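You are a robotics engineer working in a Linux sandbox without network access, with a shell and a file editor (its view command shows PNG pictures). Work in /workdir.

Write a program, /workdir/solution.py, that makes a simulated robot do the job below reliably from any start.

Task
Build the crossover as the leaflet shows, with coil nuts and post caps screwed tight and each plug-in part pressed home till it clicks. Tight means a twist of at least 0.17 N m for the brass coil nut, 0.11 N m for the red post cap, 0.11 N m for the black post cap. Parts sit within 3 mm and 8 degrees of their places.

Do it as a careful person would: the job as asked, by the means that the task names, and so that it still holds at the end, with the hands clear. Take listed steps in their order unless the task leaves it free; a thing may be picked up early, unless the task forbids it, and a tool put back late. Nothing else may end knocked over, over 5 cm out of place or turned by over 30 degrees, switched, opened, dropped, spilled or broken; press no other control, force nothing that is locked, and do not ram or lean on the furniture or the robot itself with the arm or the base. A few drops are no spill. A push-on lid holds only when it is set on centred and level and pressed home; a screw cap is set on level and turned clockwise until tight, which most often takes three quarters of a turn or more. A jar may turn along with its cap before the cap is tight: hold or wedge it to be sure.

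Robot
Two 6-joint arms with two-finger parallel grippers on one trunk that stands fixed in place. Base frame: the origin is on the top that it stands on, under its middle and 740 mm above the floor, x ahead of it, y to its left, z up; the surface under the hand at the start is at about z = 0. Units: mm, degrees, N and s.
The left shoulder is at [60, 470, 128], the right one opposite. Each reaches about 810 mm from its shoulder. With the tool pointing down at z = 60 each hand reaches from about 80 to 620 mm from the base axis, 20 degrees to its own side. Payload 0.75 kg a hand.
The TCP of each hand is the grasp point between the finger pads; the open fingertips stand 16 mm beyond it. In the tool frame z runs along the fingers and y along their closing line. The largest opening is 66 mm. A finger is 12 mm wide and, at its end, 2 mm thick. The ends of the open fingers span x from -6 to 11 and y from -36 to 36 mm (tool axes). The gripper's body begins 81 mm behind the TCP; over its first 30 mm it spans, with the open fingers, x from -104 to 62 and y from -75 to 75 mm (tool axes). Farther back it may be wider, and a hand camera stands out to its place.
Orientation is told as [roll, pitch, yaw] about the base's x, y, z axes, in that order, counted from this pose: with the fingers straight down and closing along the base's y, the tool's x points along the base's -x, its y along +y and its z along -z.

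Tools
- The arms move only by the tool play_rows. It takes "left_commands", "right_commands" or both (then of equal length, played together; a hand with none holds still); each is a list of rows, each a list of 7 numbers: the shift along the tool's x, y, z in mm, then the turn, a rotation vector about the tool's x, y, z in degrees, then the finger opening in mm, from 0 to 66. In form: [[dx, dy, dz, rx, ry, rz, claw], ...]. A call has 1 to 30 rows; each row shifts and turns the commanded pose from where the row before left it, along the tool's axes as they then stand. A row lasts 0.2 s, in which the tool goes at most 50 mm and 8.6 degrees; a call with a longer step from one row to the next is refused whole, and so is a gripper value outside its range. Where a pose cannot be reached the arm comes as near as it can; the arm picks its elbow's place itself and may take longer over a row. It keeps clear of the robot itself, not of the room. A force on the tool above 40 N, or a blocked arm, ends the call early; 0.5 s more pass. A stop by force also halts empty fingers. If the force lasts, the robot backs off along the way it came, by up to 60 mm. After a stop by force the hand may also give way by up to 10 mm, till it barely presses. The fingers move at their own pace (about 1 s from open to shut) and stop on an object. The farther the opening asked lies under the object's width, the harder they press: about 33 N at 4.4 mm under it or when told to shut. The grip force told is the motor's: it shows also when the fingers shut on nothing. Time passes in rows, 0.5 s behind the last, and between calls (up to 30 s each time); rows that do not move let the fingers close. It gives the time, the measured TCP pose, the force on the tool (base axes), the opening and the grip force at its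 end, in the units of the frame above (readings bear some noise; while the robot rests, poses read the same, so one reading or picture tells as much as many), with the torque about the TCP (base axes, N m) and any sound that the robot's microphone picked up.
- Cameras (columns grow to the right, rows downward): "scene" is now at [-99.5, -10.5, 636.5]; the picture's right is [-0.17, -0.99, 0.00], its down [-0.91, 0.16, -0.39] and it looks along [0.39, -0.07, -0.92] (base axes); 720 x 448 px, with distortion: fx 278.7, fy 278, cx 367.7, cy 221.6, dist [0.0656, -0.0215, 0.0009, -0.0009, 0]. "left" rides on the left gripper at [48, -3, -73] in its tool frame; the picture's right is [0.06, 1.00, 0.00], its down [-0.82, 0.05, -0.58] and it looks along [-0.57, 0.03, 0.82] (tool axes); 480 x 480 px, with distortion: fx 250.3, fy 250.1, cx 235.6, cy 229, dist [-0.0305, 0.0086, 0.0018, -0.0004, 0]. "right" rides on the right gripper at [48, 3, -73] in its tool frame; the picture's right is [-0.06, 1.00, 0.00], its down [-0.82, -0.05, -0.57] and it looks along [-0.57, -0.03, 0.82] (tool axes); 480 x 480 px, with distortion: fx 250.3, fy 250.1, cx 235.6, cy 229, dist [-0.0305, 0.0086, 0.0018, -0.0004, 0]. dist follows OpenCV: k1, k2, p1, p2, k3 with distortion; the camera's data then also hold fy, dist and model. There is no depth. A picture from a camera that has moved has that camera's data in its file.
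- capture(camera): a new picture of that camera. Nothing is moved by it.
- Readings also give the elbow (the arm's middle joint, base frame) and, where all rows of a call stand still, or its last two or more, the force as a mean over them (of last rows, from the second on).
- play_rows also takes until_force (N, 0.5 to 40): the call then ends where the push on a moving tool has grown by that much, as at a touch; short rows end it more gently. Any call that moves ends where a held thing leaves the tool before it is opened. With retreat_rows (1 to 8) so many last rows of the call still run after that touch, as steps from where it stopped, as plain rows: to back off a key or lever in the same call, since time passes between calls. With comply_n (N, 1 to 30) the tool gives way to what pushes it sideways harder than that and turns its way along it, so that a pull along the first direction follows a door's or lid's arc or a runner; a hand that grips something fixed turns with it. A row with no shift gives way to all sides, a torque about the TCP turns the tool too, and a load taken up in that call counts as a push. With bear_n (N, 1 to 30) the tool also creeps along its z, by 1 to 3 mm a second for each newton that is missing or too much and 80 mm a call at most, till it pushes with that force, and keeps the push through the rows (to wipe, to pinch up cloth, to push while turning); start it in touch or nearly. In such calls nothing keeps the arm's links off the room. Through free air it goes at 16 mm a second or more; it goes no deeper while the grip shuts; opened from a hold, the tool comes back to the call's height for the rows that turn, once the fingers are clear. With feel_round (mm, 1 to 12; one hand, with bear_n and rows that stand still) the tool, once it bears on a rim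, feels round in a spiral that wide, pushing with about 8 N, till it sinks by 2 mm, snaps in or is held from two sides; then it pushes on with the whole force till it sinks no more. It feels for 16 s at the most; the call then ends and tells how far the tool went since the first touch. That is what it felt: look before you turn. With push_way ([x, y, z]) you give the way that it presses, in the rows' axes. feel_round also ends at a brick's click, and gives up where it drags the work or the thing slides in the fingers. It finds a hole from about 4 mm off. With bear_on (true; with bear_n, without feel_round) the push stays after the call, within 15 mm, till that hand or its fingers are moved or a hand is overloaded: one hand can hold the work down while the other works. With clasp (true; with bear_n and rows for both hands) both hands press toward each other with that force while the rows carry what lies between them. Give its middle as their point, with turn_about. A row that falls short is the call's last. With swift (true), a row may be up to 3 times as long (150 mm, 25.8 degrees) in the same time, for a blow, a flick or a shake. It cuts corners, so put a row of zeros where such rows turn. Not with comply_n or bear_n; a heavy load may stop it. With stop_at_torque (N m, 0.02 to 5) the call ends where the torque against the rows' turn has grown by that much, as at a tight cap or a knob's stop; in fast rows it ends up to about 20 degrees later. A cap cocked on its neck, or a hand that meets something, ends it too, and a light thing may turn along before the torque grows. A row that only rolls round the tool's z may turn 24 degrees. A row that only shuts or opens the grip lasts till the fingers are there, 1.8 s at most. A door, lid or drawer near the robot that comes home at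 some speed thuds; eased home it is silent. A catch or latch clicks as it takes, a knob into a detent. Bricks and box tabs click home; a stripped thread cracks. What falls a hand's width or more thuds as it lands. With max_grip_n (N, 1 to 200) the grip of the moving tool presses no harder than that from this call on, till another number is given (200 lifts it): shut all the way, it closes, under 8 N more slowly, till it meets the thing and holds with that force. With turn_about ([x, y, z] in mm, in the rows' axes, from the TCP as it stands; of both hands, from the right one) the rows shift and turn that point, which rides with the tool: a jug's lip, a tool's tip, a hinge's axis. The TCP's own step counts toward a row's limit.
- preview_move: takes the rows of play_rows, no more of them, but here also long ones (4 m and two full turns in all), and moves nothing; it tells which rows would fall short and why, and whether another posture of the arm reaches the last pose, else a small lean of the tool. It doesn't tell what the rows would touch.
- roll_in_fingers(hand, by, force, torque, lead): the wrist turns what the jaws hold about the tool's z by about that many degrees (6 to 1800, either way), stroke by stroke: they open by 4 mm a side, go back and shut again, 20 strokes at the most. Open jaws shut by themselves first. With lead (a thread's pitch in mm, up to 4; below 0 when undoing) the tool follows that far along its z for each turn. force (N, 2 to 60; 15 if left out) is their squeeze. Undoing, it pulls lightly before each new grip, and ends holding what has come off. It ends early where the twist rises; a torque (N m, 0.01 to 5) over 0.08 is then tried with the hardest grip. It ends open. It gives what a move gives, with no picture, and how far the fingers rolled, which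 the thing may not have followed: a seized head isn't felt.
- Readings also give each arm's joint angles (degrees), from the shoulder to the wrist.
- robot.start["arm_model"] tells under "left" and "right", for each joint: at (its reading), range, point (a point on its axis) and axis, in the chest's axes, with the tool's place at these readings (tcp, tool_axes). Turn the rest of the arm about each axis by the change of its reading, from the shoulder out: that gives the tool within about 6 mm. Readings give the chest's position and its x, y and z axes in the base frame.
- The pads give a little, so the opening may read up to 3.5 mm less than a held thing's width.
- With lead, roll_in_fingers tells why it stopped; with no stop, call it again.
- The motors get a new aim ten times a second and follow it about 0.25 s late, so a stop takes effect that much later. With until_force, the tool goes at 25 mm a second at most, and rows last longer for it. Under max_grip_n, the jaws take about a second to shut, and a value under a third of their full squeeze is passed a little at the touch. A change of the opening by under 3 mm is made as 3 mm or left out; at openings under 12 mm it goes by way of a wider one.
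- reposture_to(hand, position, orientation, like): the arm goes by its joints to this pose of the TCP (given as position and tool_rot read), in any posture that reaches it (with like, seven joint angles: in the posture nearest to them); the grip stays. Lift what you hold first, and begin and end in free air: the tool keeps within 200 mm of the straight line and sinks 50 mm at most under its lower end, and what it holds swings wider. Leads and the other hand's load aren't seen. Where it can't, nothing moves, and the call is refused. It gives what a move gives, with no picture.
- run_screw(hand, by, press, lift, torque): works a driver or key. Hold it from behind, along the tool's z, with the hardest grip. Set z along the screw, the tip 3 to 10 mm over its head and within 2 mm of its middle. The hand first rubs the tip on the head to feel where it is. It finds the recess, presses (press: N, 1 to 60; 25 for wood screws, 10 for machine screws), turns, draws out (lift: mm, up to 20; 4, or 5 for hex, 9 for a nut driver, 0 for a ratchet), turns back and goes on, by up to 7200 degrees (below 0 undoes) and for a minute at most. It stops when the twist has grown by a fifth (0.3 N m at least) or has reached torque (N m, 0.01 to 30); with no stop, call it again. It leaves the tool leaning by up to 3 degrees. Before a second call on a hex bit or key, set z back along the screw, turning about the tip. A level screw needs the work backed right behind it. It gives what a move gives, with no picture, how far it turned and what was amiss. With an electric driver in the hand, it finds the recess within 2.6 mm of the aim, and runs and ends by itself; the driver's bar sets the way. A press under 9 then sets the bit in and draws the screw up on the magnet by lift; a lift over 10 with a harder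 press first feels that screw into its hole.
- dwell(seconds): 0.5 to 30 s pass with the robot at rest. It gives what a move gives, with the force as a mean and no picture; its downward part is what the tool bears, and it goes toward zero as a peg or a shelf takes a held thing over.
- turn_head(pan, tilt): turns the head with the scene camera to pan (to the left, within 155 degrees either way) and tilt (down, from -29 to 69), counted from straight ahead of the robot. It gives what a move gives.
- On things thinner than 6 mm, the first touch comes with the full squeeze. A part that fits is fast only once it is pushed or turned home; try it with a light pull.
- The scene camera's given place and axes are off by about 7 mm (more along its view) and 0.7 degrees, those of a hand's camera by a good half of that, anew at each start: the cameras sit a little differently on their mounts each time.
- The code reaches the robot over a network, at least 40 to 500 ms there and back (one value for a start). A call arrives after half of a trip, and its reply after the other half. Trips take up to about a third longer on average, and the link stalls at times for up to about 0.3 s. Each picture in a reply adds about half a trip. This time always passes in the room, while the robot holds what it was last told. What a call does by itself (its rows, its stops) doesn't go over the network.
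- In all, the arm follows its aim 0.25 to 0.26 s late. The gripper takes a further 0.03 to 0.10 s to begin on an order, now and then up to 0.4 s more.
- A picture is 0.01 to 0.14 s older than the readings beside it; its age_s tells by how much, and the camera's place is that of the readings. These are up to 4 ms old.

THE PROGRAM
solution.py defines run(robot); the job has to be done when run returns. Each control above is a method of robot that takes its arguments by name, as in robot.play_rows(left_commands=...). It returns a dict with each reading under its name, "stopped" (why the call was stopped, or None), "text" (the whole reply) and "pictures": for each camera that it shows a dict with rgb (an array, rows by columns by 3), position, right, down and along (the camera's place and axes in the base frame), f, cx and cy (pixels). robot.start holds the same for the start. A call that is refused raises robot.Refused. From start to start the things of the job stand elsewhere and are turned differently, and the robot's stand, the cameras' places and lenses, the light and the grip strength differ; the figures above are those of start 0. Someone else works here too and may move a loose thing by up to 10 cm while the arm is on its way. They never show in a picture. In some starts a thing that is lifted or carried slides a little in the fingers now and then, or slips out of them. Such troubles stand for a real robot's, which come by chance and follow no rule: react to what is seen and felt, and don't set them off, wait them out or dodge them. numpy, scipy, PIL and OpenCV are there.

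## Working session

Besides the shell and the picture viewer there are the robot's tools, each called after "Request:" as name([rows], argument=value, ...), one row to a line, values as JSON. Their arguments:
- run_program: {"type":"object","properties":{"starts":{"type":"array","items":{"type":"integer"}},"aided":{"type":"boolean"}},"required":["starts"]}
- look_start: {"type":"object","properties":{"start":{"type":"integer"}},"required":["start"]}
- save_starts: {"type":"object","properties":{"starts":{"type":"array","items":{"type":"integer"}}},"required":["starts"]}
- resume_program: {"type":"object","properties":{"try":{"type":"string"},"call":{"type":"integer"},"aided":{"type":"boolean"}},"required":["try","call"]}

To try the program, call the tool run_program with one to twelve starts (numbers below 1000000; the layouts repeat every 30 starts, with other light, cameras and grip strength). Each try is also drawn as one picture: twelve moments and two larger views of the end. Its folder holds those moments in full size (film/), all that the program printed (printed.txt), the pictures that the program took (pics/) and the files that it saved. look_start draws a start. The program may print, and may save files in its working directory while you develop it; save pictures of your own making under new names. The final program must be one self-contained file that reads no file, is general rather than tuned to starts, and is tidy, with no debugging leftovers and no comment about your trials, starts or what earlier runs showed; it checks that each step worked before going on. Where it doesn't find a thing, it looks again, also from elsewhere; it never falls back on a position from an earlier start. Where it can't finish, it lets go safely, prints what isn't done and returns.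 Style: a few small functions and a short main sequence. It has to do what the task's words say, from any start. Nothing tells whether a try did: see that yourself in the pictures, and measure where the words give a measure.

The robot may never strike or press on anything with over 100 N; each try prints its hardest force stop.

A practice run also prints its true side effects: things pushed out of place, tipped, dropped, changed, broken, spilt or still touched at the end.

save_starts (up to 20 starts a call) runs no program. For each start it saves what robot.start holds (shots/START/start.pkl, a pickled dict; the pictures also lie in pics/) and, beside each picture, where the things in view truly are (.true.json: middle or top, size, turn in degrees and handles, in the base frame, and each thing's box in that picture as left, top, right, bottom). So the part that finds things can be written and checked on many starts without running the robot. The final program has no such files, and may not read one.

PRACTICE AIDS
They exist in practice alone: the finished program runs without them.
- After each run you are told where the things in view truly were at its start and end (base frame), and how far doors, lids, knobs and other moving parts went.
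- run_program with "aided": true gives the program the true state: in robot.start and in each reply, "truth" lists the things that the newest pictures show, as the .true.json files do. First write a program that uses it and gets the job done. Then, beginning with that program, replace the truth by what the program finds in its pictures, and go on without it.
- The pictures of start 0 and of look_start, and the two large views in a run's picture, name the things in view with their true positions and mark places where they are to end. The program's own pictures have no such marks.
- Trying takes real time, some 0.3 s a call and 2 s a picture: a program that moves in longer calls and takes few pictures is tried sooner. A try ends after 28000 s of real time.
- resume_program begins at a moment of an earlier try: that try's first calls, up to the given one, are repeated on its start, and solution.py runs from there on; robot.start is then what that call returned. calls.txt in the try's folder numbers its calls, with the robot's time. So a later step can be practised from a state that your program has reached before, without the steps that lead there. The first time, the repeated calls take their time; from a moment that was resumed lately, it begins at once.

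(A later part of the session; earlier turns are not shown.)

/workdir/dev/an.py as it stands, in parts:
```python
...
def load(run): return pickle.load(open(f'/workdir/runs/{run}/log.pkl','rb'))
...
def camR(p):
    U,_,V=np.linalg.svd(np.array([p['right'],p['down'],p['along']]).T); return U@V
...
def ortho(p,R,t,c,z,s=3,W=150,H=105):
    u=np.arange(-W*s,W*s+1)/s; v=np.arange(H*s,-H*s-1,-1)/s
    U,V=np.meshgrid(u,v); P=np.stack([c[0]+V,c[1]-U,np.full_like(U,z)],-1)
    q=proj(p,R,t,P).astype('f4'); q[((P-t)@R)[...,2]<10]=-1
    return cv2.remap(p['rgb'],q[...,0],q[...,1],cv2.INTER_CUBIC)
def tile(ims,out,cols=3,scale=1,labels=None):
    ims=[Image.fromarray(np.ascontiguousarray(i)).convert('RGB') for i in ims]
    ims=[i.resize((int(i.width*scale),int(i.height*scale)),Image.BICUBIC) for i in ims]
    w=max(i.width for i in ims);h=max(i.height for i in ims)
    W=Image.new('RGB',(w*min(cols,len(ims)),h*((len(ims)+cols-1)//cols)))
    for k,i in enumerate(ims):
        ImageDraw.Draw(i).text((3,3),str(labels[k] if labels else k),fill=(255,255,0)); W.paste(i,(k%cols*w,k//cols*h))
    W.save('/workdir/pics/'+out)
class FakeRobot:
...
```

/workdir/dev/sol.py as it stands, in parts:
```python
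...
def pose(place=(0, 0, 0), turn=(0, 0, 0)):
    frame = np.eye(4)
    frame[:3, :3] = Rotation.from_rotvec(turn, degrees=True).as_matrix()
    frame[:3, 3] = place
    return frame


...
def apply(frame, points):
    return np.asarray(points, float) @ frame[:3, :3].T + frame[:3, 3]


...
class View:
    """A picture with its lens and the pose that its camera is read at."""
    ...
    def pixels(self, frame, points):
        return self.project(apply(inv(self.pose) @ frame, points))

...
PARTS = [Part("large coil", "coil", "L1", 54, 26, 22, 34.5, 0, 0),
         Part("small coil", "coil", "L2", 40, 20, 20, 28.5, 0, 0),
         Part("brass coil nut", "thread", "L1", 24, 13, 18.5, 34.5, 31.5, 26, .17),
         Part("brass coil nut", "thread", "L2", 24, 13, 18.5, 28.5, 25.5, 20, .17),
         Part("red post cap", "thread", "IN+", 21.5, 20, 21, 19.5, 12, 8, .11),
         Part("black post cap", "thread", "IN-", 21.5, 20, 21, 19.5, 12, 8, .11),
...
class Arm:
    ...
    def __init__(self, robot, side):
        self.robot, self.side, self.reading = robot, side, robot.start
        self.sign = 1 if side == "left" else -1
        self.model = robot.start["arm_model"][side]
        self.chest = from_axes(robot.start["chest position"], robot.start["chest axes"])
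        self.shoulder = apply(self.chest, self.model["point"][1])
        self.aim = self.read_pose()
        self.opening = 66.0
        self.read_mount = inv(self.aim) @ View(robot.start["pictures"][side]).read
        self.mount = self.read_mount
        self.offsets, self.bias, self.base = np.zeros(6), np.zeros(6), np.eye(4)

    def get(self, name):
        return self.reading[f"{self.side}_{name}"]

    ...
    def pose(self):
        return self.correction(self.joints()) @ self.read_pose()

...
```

```bash
cd /workdir/runs; for d in 026*; do echo "== $d"; grep -n '!!\|not \|no longer\|cannot\|Error\|\*\*' $d/printed.txt | grep -v snap | cut -c1-200 | head -30; done
```

```text
== 026_start12
== 026_start19
== 026_start22
15:      !! MOVED small coil [350.0, 139.0, 15.0] -> [335.0, 232.0, 15.0] yaw -90.0 -79.0 tilt 0 ['pick']
16:the small coil is no longer where it was
== 026_start4
92:          held off [ 1.24  0.23 -1.66] tilt 1 gap 19.3 !! SLID
102:[331]      ** travel stopped in row 16 (right hand): the arm was blocked (upper arm on something outside); the commanded pose is now the measured one ['the right upper arm leant on something, up t
103:[333]      ** pick None ['the right upper arm leant on something, up to 12 N', 'hardest press of base, trunk or arm so far: 36 N', 'stops so far: 1']
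104:[335]      ** pick None ['hardest press of base, trunk or arm so far: 36 N', 'stops so far: 1']
105:[336]      ** pick None ['hardest press of base, trunk or arm so far: 36 N', 'stops so far: 1']
106:[337]      ** pick None ['hardest press of base, trunk or arm so far: 36 N', 'stops so far: 1']
107:[339]      ** pick None ['hardest press of base, trunk or arm so far: 36 N', 'stops so far: 1']
108:[340]      ** pick None ['hardest press of base, trunk or arm so far: 36 N', 'stops so far: 1']
110:[341]      ** travel stopped in row 5 (right hand): the arm was blocked (upper arm on something outside); the commanded pose is now the measured one ['the right upper arm leant on something, up to
113:[343]      ** carry None ['hardest press of base, trunk or arm so far: 40 N', 'stops so far: 2']
114:      !! MOVED large coil [275.0, 113.0, 35.0] -> [273.0, 163.0, 35.0] yaw -90.0 -77.0 tilt 0 ['engage', 'sight']
115:      !! MOVED small coil [275.0, -66.0, 32.0] -> [313.0, -12.0, 32.0] yaw -90.0 -78.0 tilt 0 ['engage', 'sight']
116:      !! MOVED blue plug-in capacitor [291.0, 46.0, 40.0] -> [304.0, 101.0, 40.0] yaw -90.0 -77.0 tilt 0 ['engage', 'sight']
117:      !! MOVED red post cap [188.0, 130.0, 43.0] -> [185.0, 160.0, 43.0] yaw 40.0 53.0 tilt 0 ['engage', 'sight']
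118:      !! MOVED black post cap [188.0, 73.0, 43.0] -> [197.0, 104.0, 43.0] yaw 37.0 50.0 tilt 0 ['engage', 'sight']
119:      !! MOVED crossover board [239.0, 25.0, 29.0] -> [258.0, 69.0, 29.0] yaw -90.0 -77.0 tilt 0 ['engage', 'sight']
120:      !! MOVED blue parts tray [240.0, 285.0, 7.0] -> [240.0, 303.0, 7.0] yaw -90.0 -85.0 tilt 0 ['engage', 'sight']
123:[345]      ** engage None ['hardest press of base, trunk or arm so far: 40 N', 'stops so far: 2']
124:[346]      ** engage None ['hardest press of base, trunk or arm so far: 40 N', 'stops so far: 2']
125:[347]      ** engage None ['hardest press of base, trunk or arm so far: 40 N', 'stops so far: 2']
126:[348]      ** engage None ['hardest press of base, trunk or arm so far: 40 N', 'stops so far: 2']
127:[349]      ** engage None ['hardest press of base, trunk or arm so far: 40 N', 'stops so far: 2']
128:[350]      ** engage None ['hardest press of base, trunk or arm so far: 40 N', 'stops so far: 2']
129:[351]      ** engage None ['hardest press of base, trunk or arm so far: 40 N', 'stops so far: 2']
130:[352]      ** engage None ['hardest press of base, trunk or arm so far: 40 N', 'stops so far: 2']
131:[353]      ** engage None ['hardest press of base, trunk or arm so far: 40 N', 'stops so far: 2']
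132:[354]      ** engage None ['hardest press of base, trunk or arm so far: 40 N', 'stops so far: 2']
133:[355]      ** engage stopped in row 14 (right hand): the force on the tool passed its limit at 42 N (the readings are from after the stop); the commanded pose is now the measured one ['hardest pre
135:[356]      ** engage None ['hardest press of base, trunk or arm so far: 40 N', 'stops so far: 3, the hardest at 42 N']
136:[357]      ** engage None ['hardest press of base, trunk or arm so far: 40 N', 'stops so far: 3, the hardest at 42 N']
== 026_start5
== 026_start8
17:          held off [-1.57  0.37 -1.2 ] tilt 1 gap 38.2 !! SLID
22:the right hand cannot reach [312.  23. 137.]
23:the right hand cannot reach [312.  23. 137.]
24:the right hand cannot reach [312.  23. 137.]
25:the right hand cannot reach [312.  23. 137.]
26:the right hand cannot reach [312.  23. 137.]
27:!! SKIPPED small coil the small coil could not be put on L2
47:[146]      ** set_down stopped in row 4 (left hand): the force on the tool passed its limit at 45 N (the readings are from after the stop); the commanded pose is now the measured one ['stops so far
48:[147]      ** set_down None ['stops so far: 1, the hardest at 45 N']
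49:[148]      ** set_down None ['stops so far: 1, the hardest at 45 N']
50:[149]      ** set_down None ['stops so far: 1, the hardest at 45 N']
51:[150]      ** set_down stopped in row 4 (left hand): the force on the tool passed its limit at 43 N (the readings are from after the stop); the commanded pose is now the measured one ['stops so far
52:[151]      ** set_down None ['stops so far: 2, the hardest at 45 N']
53:[152]      ** set_down None ['stops so far: 2, the hardest at 45 N']
54:[153]      ** set_down None ['stops so far: 2, the hardest at 45 N']
55:[154]      ** set_down stopped in row 8 (left hand): the force on the tool passed its limit at 41 N (the readings are from after the stop); the commanded pose is now the measured one ['stops so far
57:[155]      ** let_go None ['stops so far: 3, the hardest at 45 N']
58:[156]      ** let_go None ['stops so far: 3, the hardest at 45 N']
60:[157]      ** install None ['stops so far: 3, the hardest at 45 N']
61:the right hand cannot reach [312.  23. 137.]
62:[158]      ** let_go None ['stops so far: 3, the hardest at 45 N']
63:[159]      ** let_go None ['stops so far: 3, the hardest at 45 N']
64:[160]      ** install None ['stops so far: 3, the hardest at 45 N']
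65:the right hand cannot reach [312.  23. 137.]
66:[161]      ** let_go None ['stops so far: 3, the hardest at 45 N']
67:[162]      ** let_go None ['stops so far: 3, the hardest at 45 N']
68:[163]      ** install None ['stops so far: 3, the hardest at 45 N']
69:the right hand cannot reach [312.  23. 137.]
70:[164]      ** let_go None ['stops so far: 3, the hardest at 45 N']
71:[165]      ** let_go None ['stops so far: 3, the hardest at 45 N']
```

```bash
cd /workdir/runs; head -22 026_start8/printed.txt | cut -c1-170; echo; sed -n 100,113p 026_start4/printed.txt | cut -c1-330; cd ../dev; python3 - <<'E'
from an import *
np.set_printoptions(precision=1,suppress=True,linewidth=160)
L=load('026_start4')
for e in L:
    if e['kind']=='play_rows' and 328<=e['n']<=343: r=e['reply']; print(e['n'],e['stage'],r['right_position'],r['right_joint angles'],r['right_elbow'],r['right_contact_force'])
E
```

```text
board [331.34 -41.37  22.6 ] [array([ 0.  , -0.03, -0.13, -0.46,  1.32,  2.36]), array([-0.  ,  0.03,  0.1 ,  0.95, -0.15,  4.33])]
MARK p0 29 t=53
[32]     search l large coil/L1 -> [387.3 272.6   5.    0.    0.    0. ]
[42]     pick l large coil/L1 -> [   0.5    0.    22.    -0.1 -180.     0.3]
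          board 0.70 394 moved [-0.18 -0.04 -0.13 -0.  ] vs truth [-0.04  0.18]
          held off [-0.81 -0.75 -1.04] tilt 1 gap 52.8 
          board 0.67 309 moved [0.3  0.01 0.11 0.02] vs truth [-0.03 -0.13]
          held off [-0.82  0.02 -0.82] tilt 1 gap 52.8 
[54]        press 3 off [-0.76  1.01 -1.63] F [1.2, -3.2, -0.5]
[54]     engage l large coil/L1 -> [   0.5    0.    22.    -0.1 -180.     0.3]
[55]        press 3 off [-0.71  1.08 -1.09] F [0.3, 0.6, 4.0]
[58]    install large coil/L1 -> None
MARK p1 58 t=104
[61]     search l small coil/L2 -> [398.3 184.6   5.    0.    0.    0. ]
[71]     pick l small coil/L2 -> [ -0.1   0.   21.3   0.2 179.8  -0.2]
          board 0.64 511 moved [-0.06 -0.19 -0.2   0.08] vs truth [-0.22 -0.07]
          held off [-1.57  0.37 -1.2 ] tilt 1 gap 38.2 !! SLID
          board 0.68 363 moved [-0.16  0.24  0.18 -0.02] vs truth [0.02 0.09]
          held off [ 0.34 -0.62  0.5 ] tilt 0 gap 38.2 
[77]        press 1 off [-0.03  0.84 -0.48] F [-1.1, 1.7, 6.2]
[79]     set_down l small coil/L2 -> None
the right hand cannot reach [312.  23. 137.]

MARK p7 327 t=630
[330]     search r red capacitor/C2 -> [ 175.4 -308.2   19.     0.     0.    97. ]
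[331]      ** travel stopped in row 16 (right hand): the arm was blocked (upper arm on something outside); the commanded pose is now the measured one ['the right upper arm leant on something, up to 36 N', 'hardest press of base, trunk or arm so far: 36 N', 'stops so far: 1', 'stopped in row 16 (right hand): the arm was blocked (
[333]      ** pick None ['the right upper arm leant on something, up to 12 N', 'hardest press of base, trunk or arm so far: 36 N', 'stops so far: 1']
[335]      ** pick None ['hardest press of base, trunk or arm so far: 36 N', 'stops so far: 1']
[336]      ** pick None ['hardest press of base, trunk or arm so far: 36 N', 'stops so far: 1']
[337]      ** pick None ['hardest press of base, trunk or arm so far: 36 N', 'stops so far: 1']
[339]      ** pick None ['hardest press of base, trunk or arm so far: 36 N', 'stops so far: 1']
[340]      ** pick None ['hardest press of base, trunk or arm so far: 36 N', 'stops so far: 1']
[340]     pick r red capacitor/C2 -> [ -0.1   0.   20.7   0.2 179.9  -0. ]
[341]      ** travel stopped in row 5 (right hand): the arm was blocked (upper arm on something outside); the commanded pose is now the measured one ['the right upper arm leant on something, up to 46 N', 'hardest press of base, trunk or arm so far: 40 N', 'stops so far: 2', 'stopped in row 5 (right hand): the arm was blocked (up
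          board 0.71 324 moved [-2.14  1.36  0.51 -0.33] vs truth [1.85 1.94]
          held off [-0.13  0.29 -0.  ] tilt 1 gap 14.9 
[343]      ** carry None ['hardest press of base, trunk or arm so far: 40 N', 'stops so far: 2']
328  [288.2, 48.8, 86.2] [65.7, 47.9, 0.0, 42.0, 1.6, 88.9, -23.0] [168.0, -231.1, 285.0] [-1.0, -1.7, -0.4]
329 search/travel [220.1, -239.3, 138.4] [48.7, -9.2, 0.0, 118.4, 9.5, 75.4, 47.3] [66.9, -461.8, 434.1] [2.2, 2.1, -0.1]
331 pick/travel [173.9, -292.1, 99.0] [55.3, -23.1, 0.0, 138.5, 2.4, 63.7, -32.7] [24.2, -522.0, 427.1] [-0.4, 0.3, -1.2]
333 pick [172.8, -295.6, 76.1] [55.9, -21.2, 0.0, 142.0, 1.5, 58.5, -39.4] [30.0, -514.1, 428.9] [-0.9, -0.5, -1.6]
335 pick [172.0, -295.5, 35.9] [56.2, -15.2, 0.0, 146.3, 1.5, 48.1, -39.5] [48.0, -487.1, 433.1] [1.3, 2.4, -1.1]
336 pick [172.3, -295.7, 39.5] [56.2, -16.4, 0.0, 146.6, 1.4, 48.3, -39.5] [45.0, -493.1, 432.8] [0.2, -0.4, -0.6]
337 pick [172.3, -296.7, 37.5] [56.2, -15.9, 0.0, 146.6, 1.2, 48.2, -39.3] [46.0, -491.0, 433.0] [1.1, 1.7, 0.1]
339 pick [171.8, -296.5, 37.4] [56.2, -15.9, 0.0, 146.7, 1.3, 48.2, -39.4] [46.0, -491.0, 433.0] [0.1, 1.2, -0.1]
340 pick [170.1, -295.4, 55.4] [56.8, -19.0, 0.0, 144.9, 1.2, 52.7, -38.7] [37.1, -505.1, 430.9] [-0.2, -0.5, -0.6]
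341 engage/carry/travel [170.3, -284.1, 89.8] [58.7, -21.2, 0.0, 139.0, 0.7, 61.2, -36.5] [32.0, -515.0, 429.0] [-1.4, -2.4, 0.0]
343 engage/carry [282.1, 1.1, 58.6] [64.1, 36.8, 0.0, 67.5, 1.6, 74.9, -24.2] [159.1, -265.0, 332.2] [-4.7, -3.1, 4.0]
```

View /workdir/runs/026_start4/film.png

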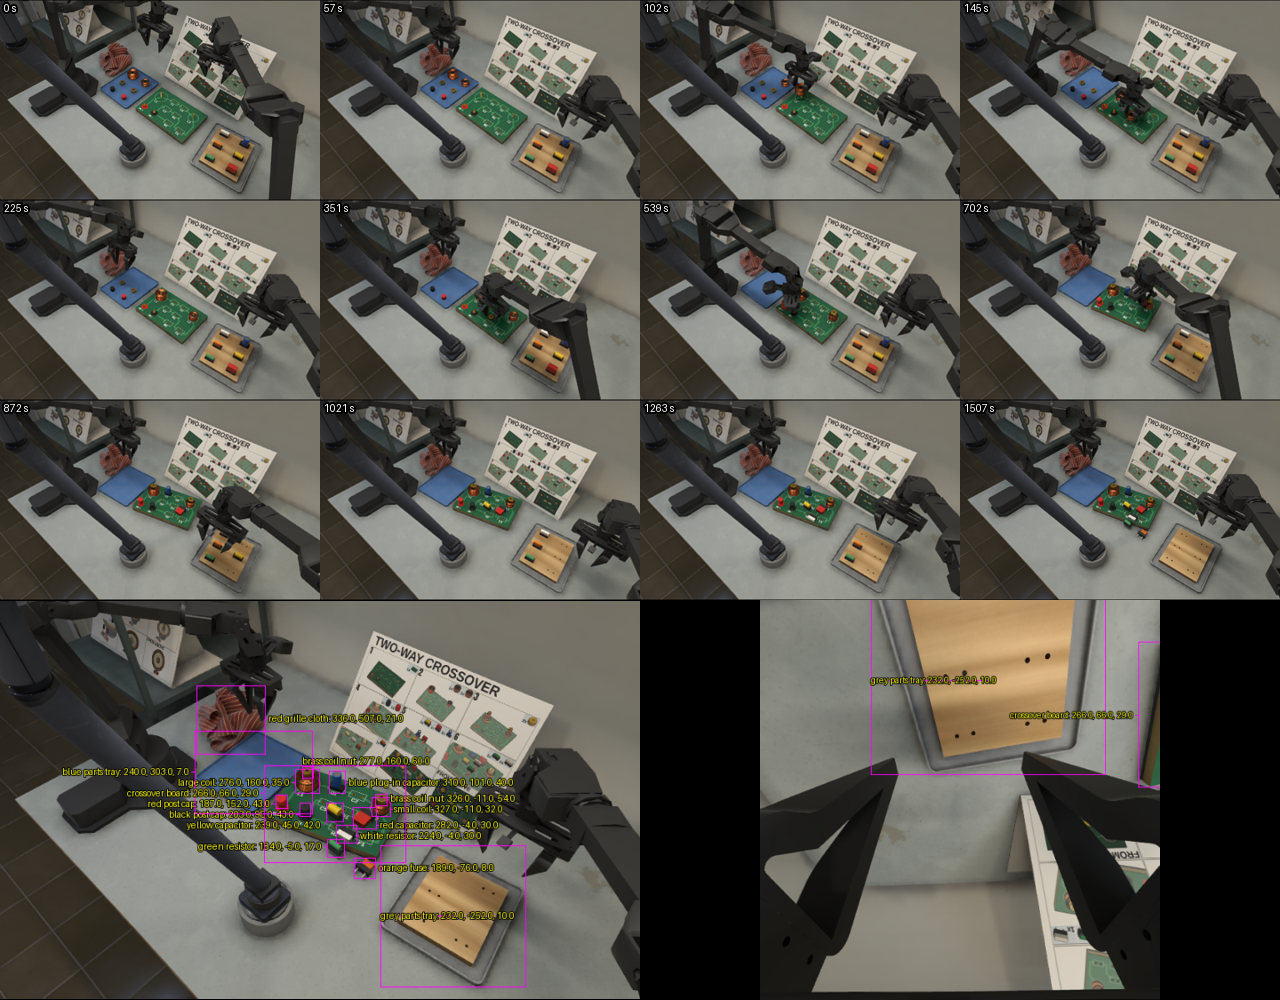

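```bash
cd /workdir/dev; cat > t2.py <<'E'
from an import *
ims=[]
for n in (4,15,22,3,5,0):
    p=FakeRobot(n).start['pictures']['scene']
    s=.4; im=ortho(p,camR(p),np.array(p['position']),(200,0),0,s,1000,450).copy()
    for y in (-700,-620,-470,470,620,700,800):
        x=int((1000-y)*s); cv2.line(im,(x,0),(x,14),(255,255,0)); cv2.putText(im,str(y),(x-12,26),0,.3,(255,255,0)); cv2.line(im,(x,230),(x,290),(255,255,0))
    ims.append((255*(im/255)**.6).astype('u1'))
tile(ims,'t1.png',2,1,[4,15,22,3,5,0])
E
python3 t2.py
```

```text
(no output)
```

View /workdir/pics/t1.png

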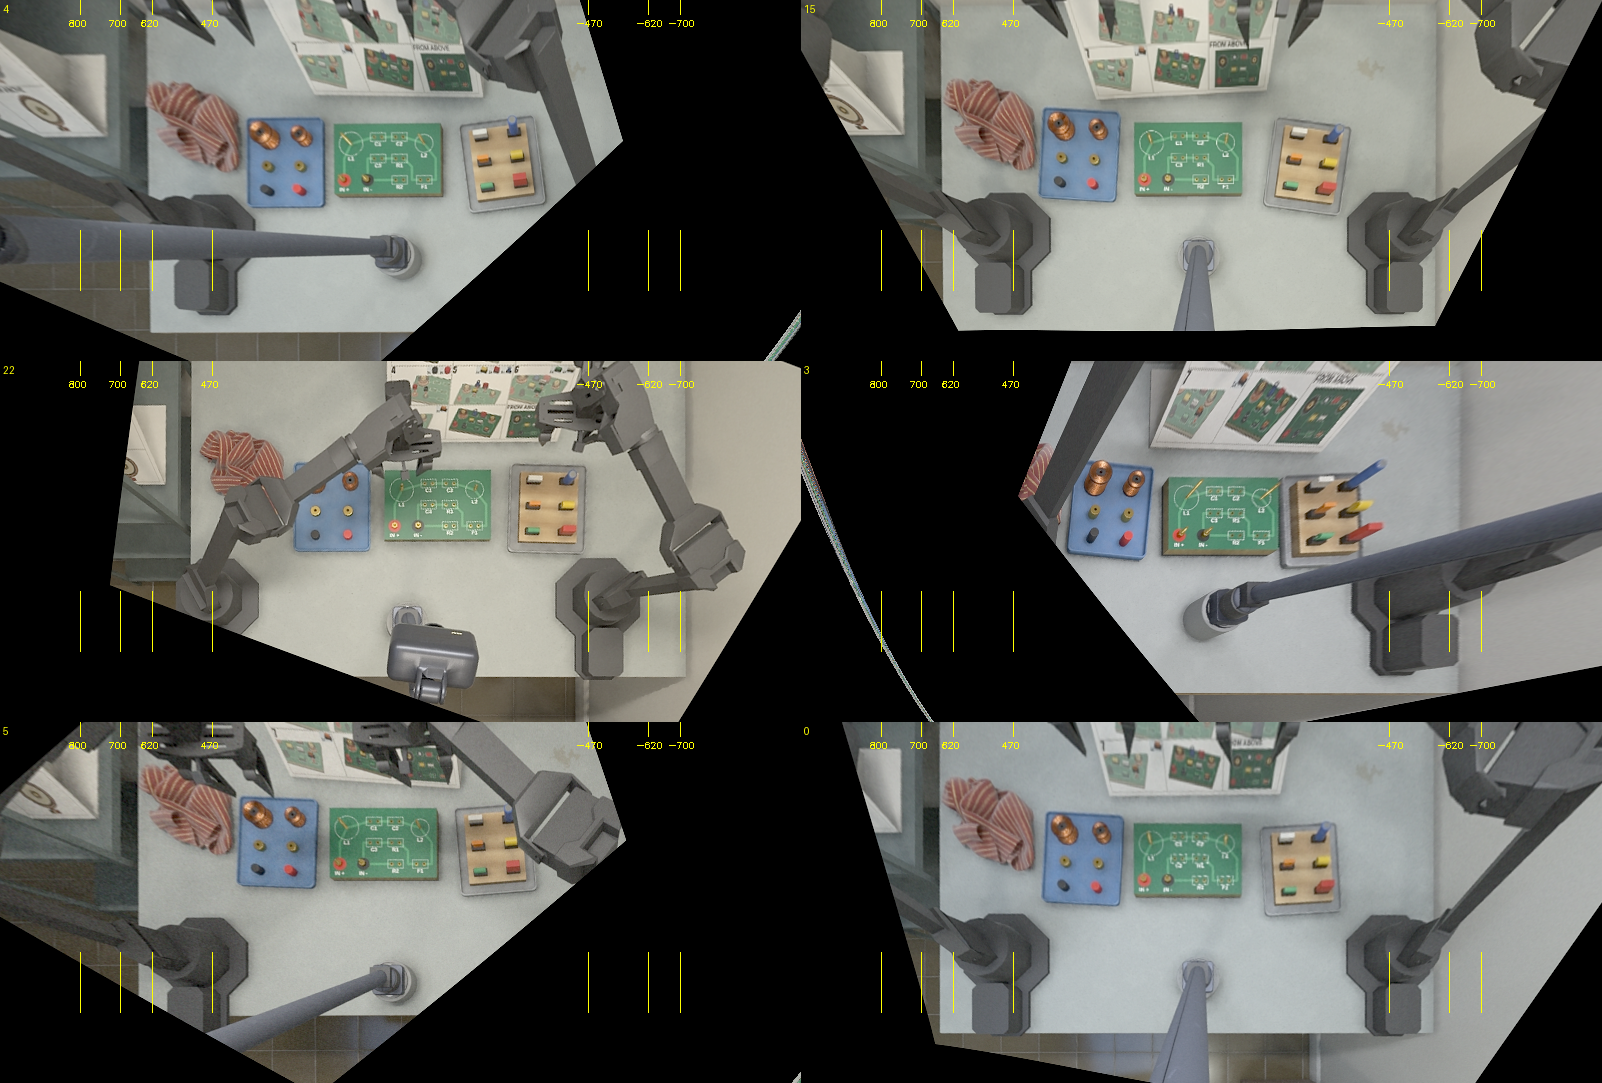

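```bash
cd /workdir/dev
cat > ds.py <<'E'
from an import *
import sol
from sol import *
np.set_printoptions(precision=2,suppress=True,linewidth=170)
def dataset(run):
    L=load(run); W=[e for e in L if e['kind']=='world']; W=W[0]['toworld'] if W else np.eye(4); out=[]; board=None
    for e in L:
        if e['kind']=='world': board=e['board']
        if e['kind']=='board': board=e['after']
        if e['kind']=='view':
            v=View.__new__(View); v.__dict__.update(e['view']); v.u8=v.rgb; v.side=e['side']; v.tag=e['tag']; v.truth=e['truth']; v.mount=e['mount']; v.n=e.get('n'); v.run=run; v.W=W; v.board=board
            v.open=v.open.astype('u1')
            v.part=[p for p in PARTS if e.get('part') and p.name==e['part'][0] and p.spot==e['part'][2]]; v.part=v.part[0] if v.part else None; out.append(v)
    return out
def live(v):
    w=View.__new__(View); w.__dict__.update(v.__dict__); w.rgb=v.u8.astype('f4'); w.open=v.open.astype('f4'); return w
def tframes(v,part):
    out=[]
    for t in v.truth or []:
        if t['name']==part.name:
            c=apply(v.W,t['centre']); z=np.mean(t['foot_top_z'])-part.height/2+(6 if part.kind=='plug' else 0)
            out.append(pose((c[0],c[1],z),(0,0,t['yaw']%180 if part.kind=='plug' else 0)))
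    return out
def tframe(v,part=None):
    f=tframes(v,part or v.part)
    return min(f,key=lambda f:norm(f[:3,3]-v.tool[:3,3])) if f else None
def crop(v,frame,h,size=200,im=None,scale=1):
    c=np.round(v.pixels(frame,[(0,0,h/2)])[0]*scale).astype(int); im=v.u8 if im is None else im; s=int(size*scale/2)
    im=cv2.copyMakeBorder(im,s,s,s,s,0); c=np.clip(c,0,int(479*scale)); return im[c[1]:c[1]+2*s,c[0]:c[0]+2*s]
RUNS=['025_start3','026_start5','026_start22','026_start19','026_start12','026_start8','026_start4']
E
cat > t3.py <<'E'
from ds import *
ims=[];lab=[]
for r in RUNS:
    V=dataset(r)
    for nm in ('large coil','blue plug-in capacitor'):
        v=[v for v in V if v.part and v.part.name==nm and v.tag=='search'][0]; ims.append(v.u8[:330]); lab.append(r)
tile(ims,'t1.png',4,1,lab)
E
python3 t3.py; ls -la ../runs/026_start5/log.pkl
```

```text
-rw-r--r-- 1 agent agent 164208240 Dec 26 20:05 ../runs/026_start5/log.pkl
```

View /workdir/pics/t1.png

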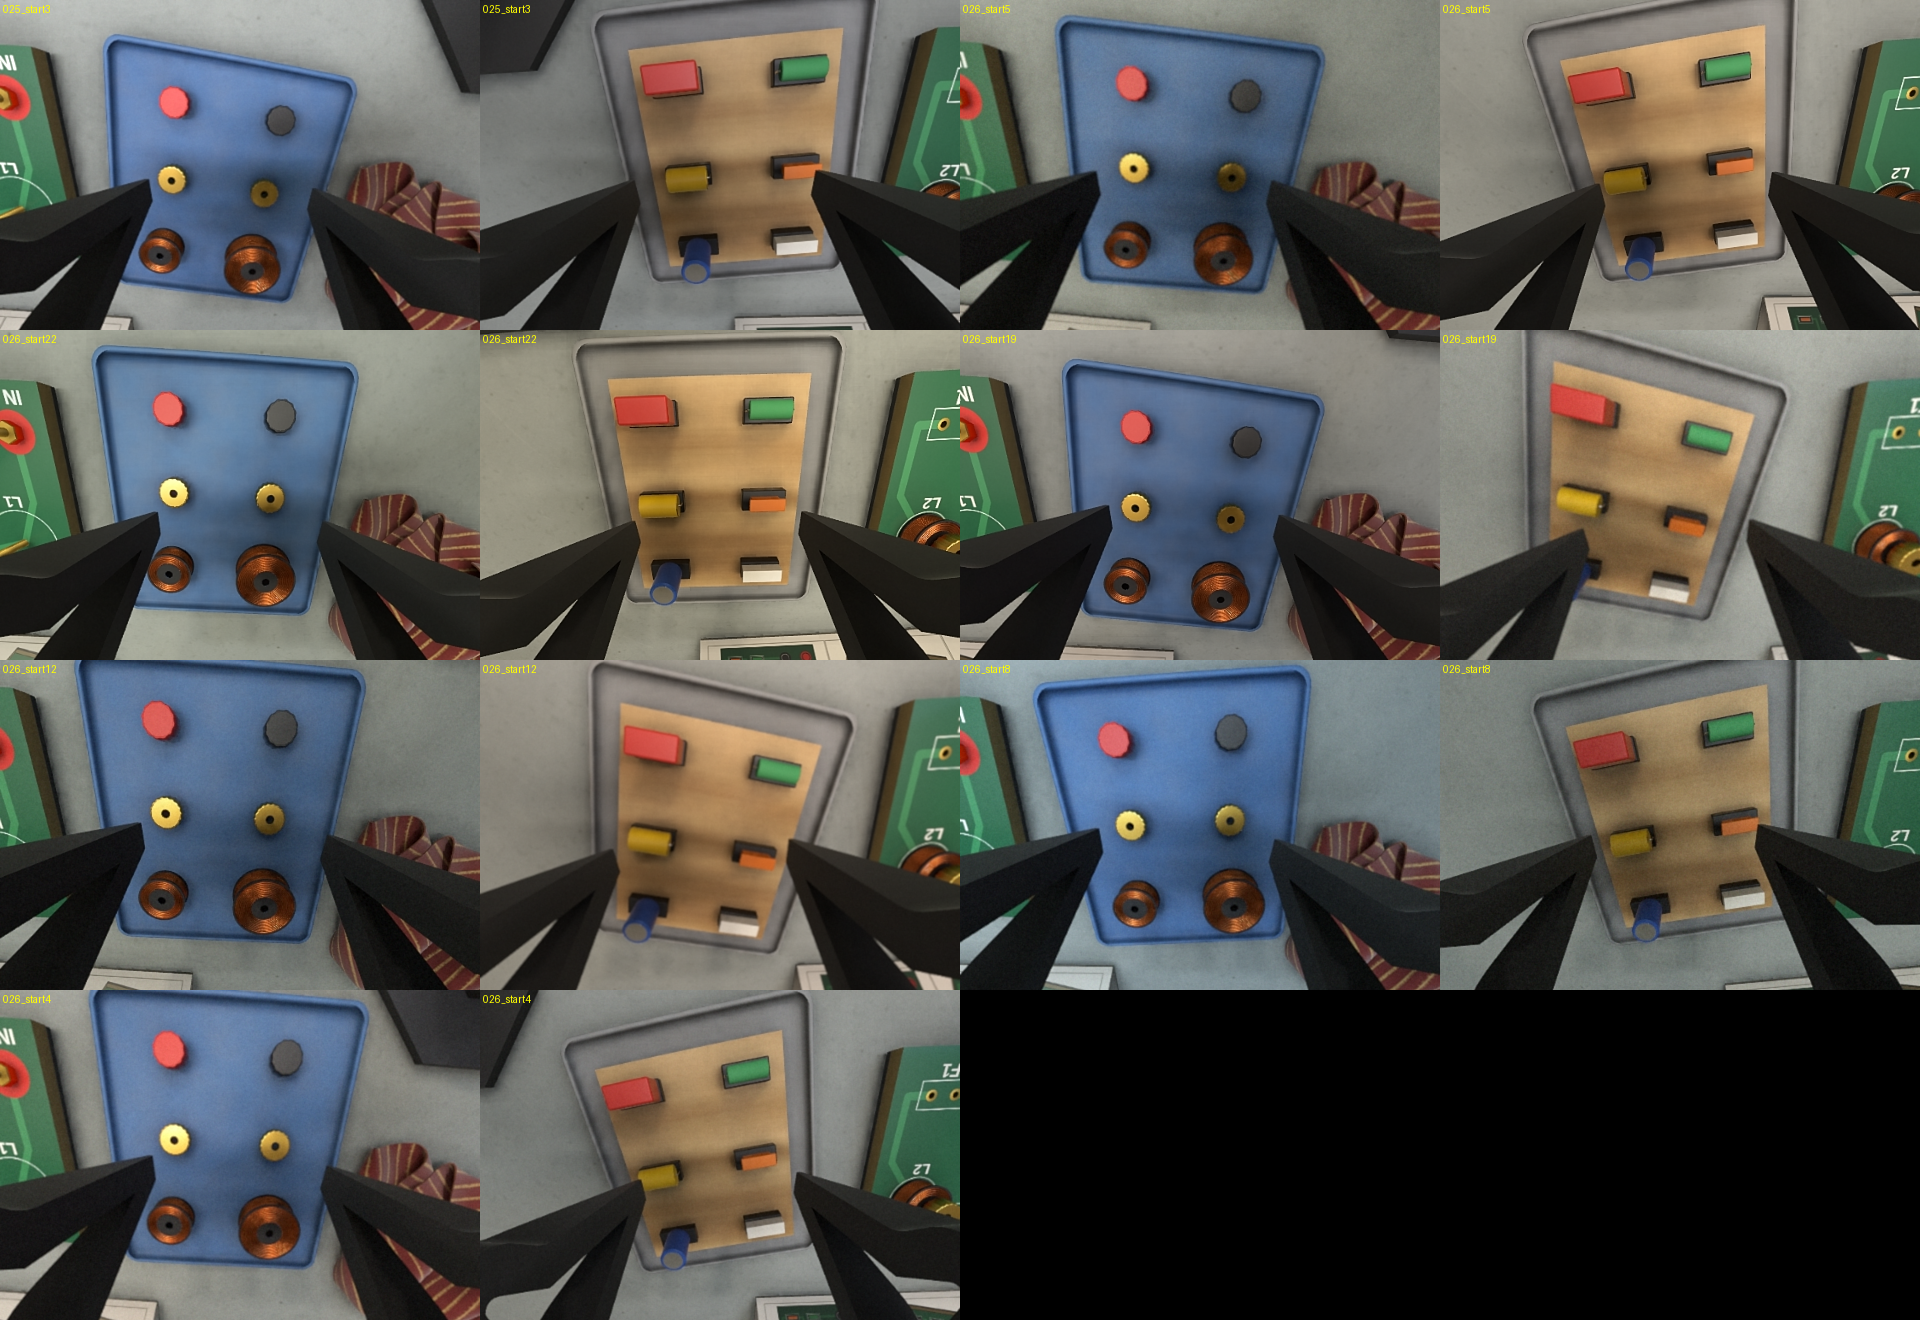

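```bash
cd /workdir/dev; cat > t3.py <<'E'
from ds import *
import sys
ims=[];lab=[]
D={r:dataset(r) for r in RUNS[:4]}
for part in PARTS[6:]:
    for r,tag,k in ((RUNS[0],'pick',0),(RUNS[0],'pick',-1),(RUNS[0],'engage/carry/sight',0),(RUNS[0],'engage/sight',0),(RUNS[1],'engage/sight',0),(RUNS[3],'engage/sight',0)):
        v=[v for v in D[r] if v.part==part and v.tag==tag][k]; f=tframe(v)
        c=crop(v,f,part.height,170); ims.append((255*(c/255)**.6).astype('u1')); lab.append(r[4:]+tag)
tile(ims,'t1.png',6,1.7,lab)
E
python3 t3.py
```

```text
(no output)
```

View /workdir/pics/t1.png

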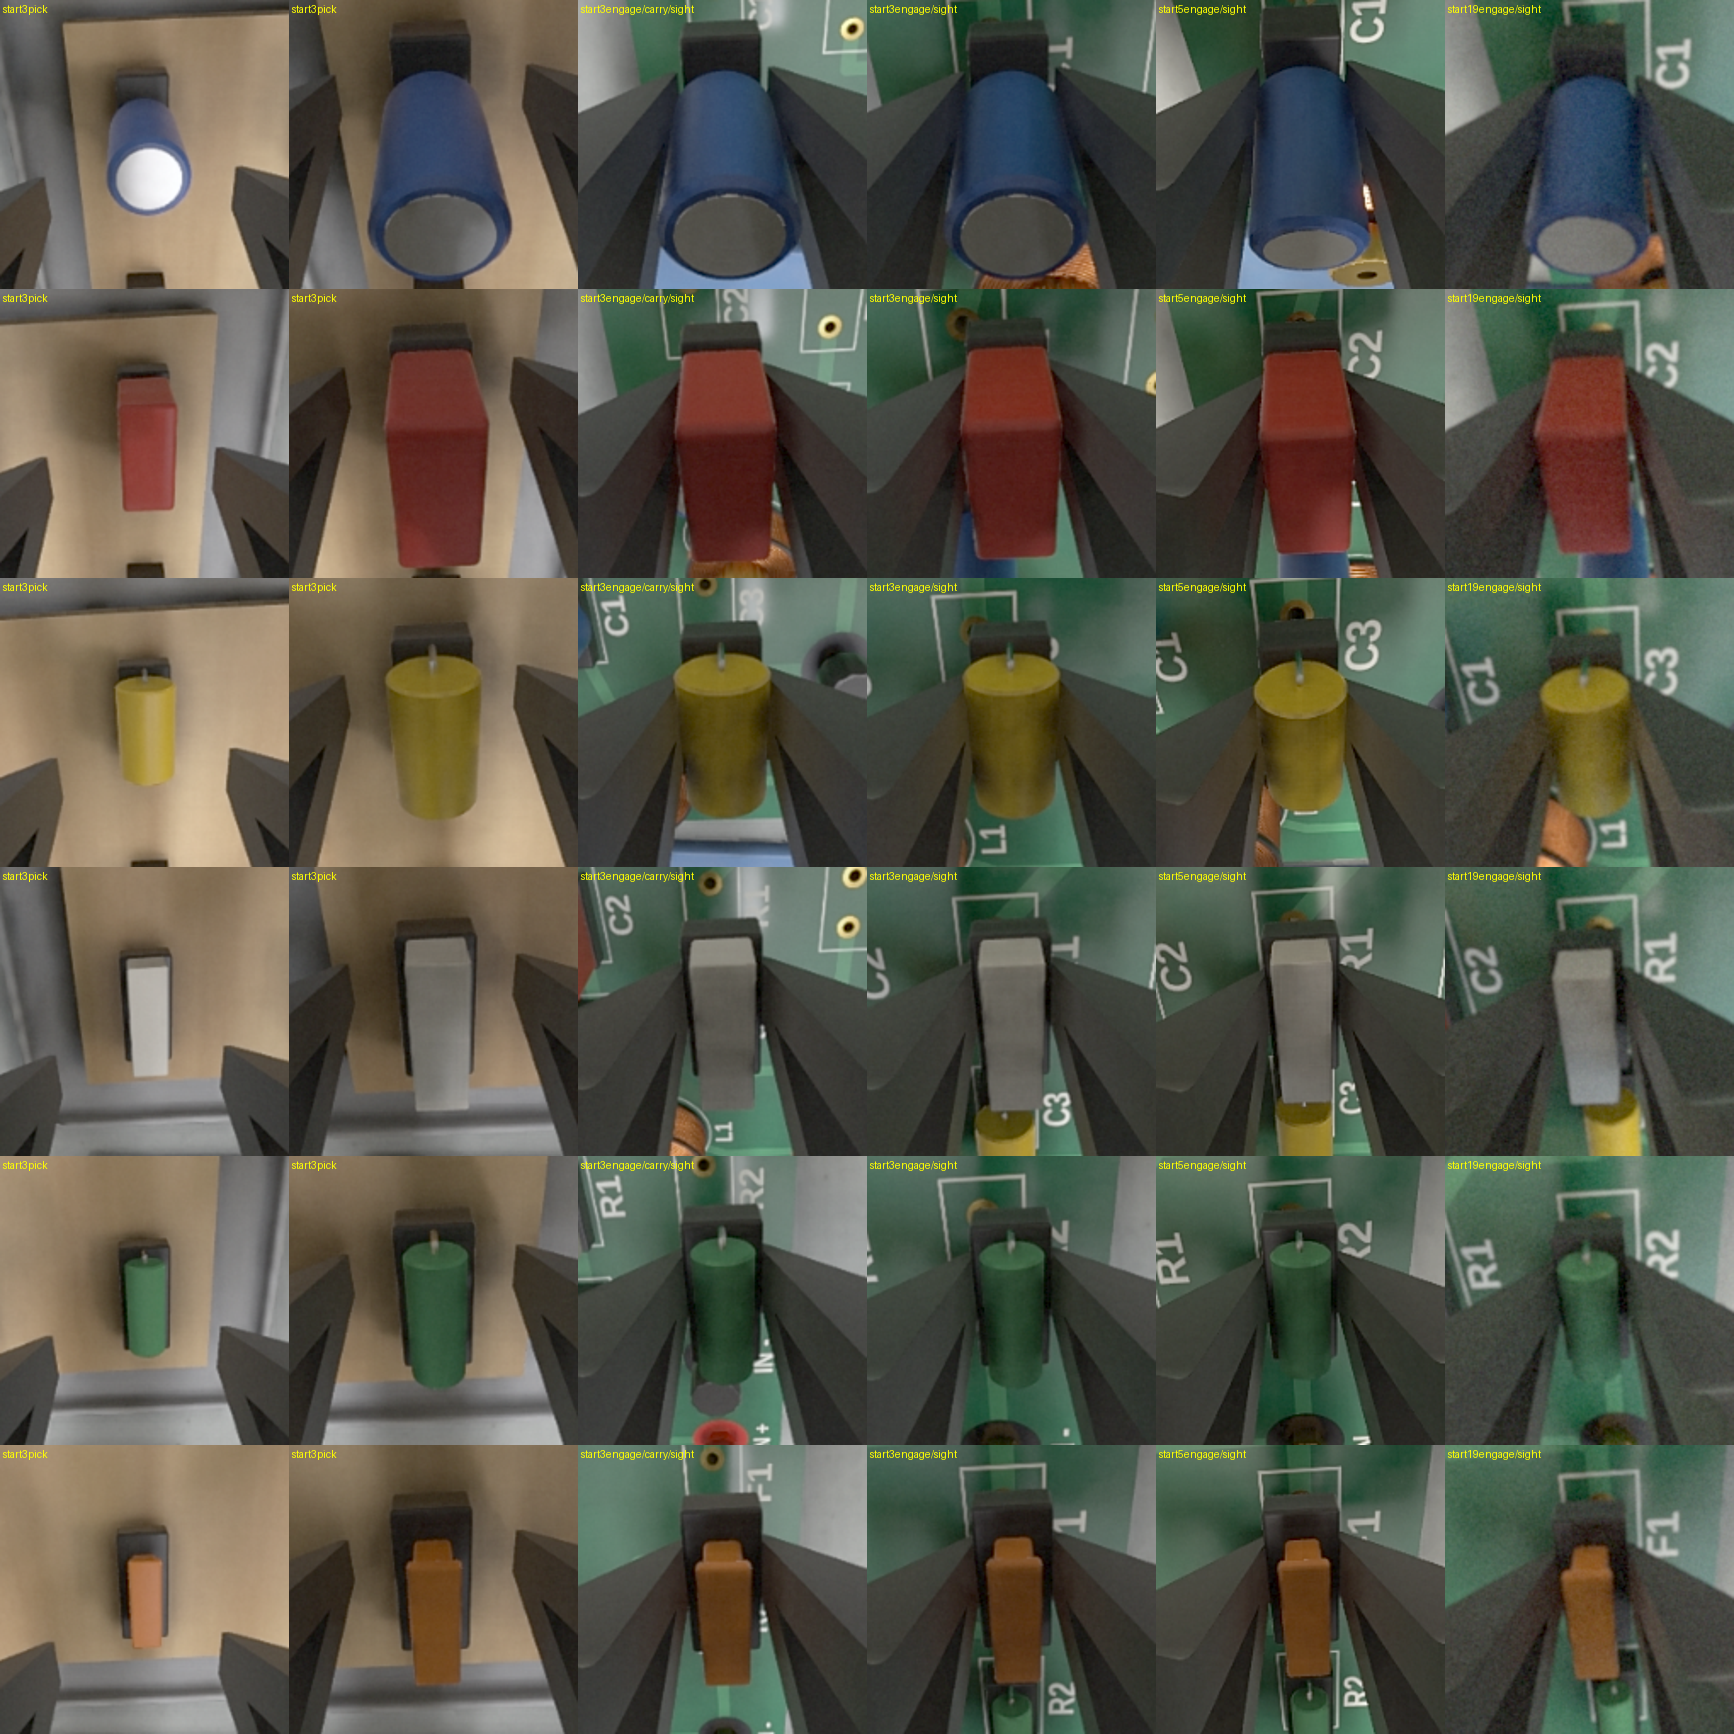

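```bash
cd /workdir/dev; cat > t3.py <<'E'
from ds import *
import sys
ims=[];lab=[]
D={r:dataset(r) for r in RUNS[:4]}
for part in PARTS[:6]:
    for r,tag,k in ((RUNS[0],'pick',0),(RUNS[0],'pick',-1),(RUNS[0],'engage/carry/sight',0),(RUNS[1],'engage/sight',0),(RUNS[3],'engage/sight',0),(RUNS[0],'screw_home/regrip',2) if part.kind=='thread' else (RUNS[2],'pick',-2)):
        v=[v for v in D[r] if v.part==part and v.tag==tag][k]; f=tframe(v)
        c=crop(v,f,part.height,200 if part.kind=='coil' else 140); c=cv2.resize(c,(270,270),interpolation=cv2.INTER_CUBIC); ims.append((255*(c/255)**.6).astype('u1')); lab.append(r[4:]+tag)
tile(ims,'t1.png',6,1,lab)
E
python3 t3.py
```

```text
(no output)
```

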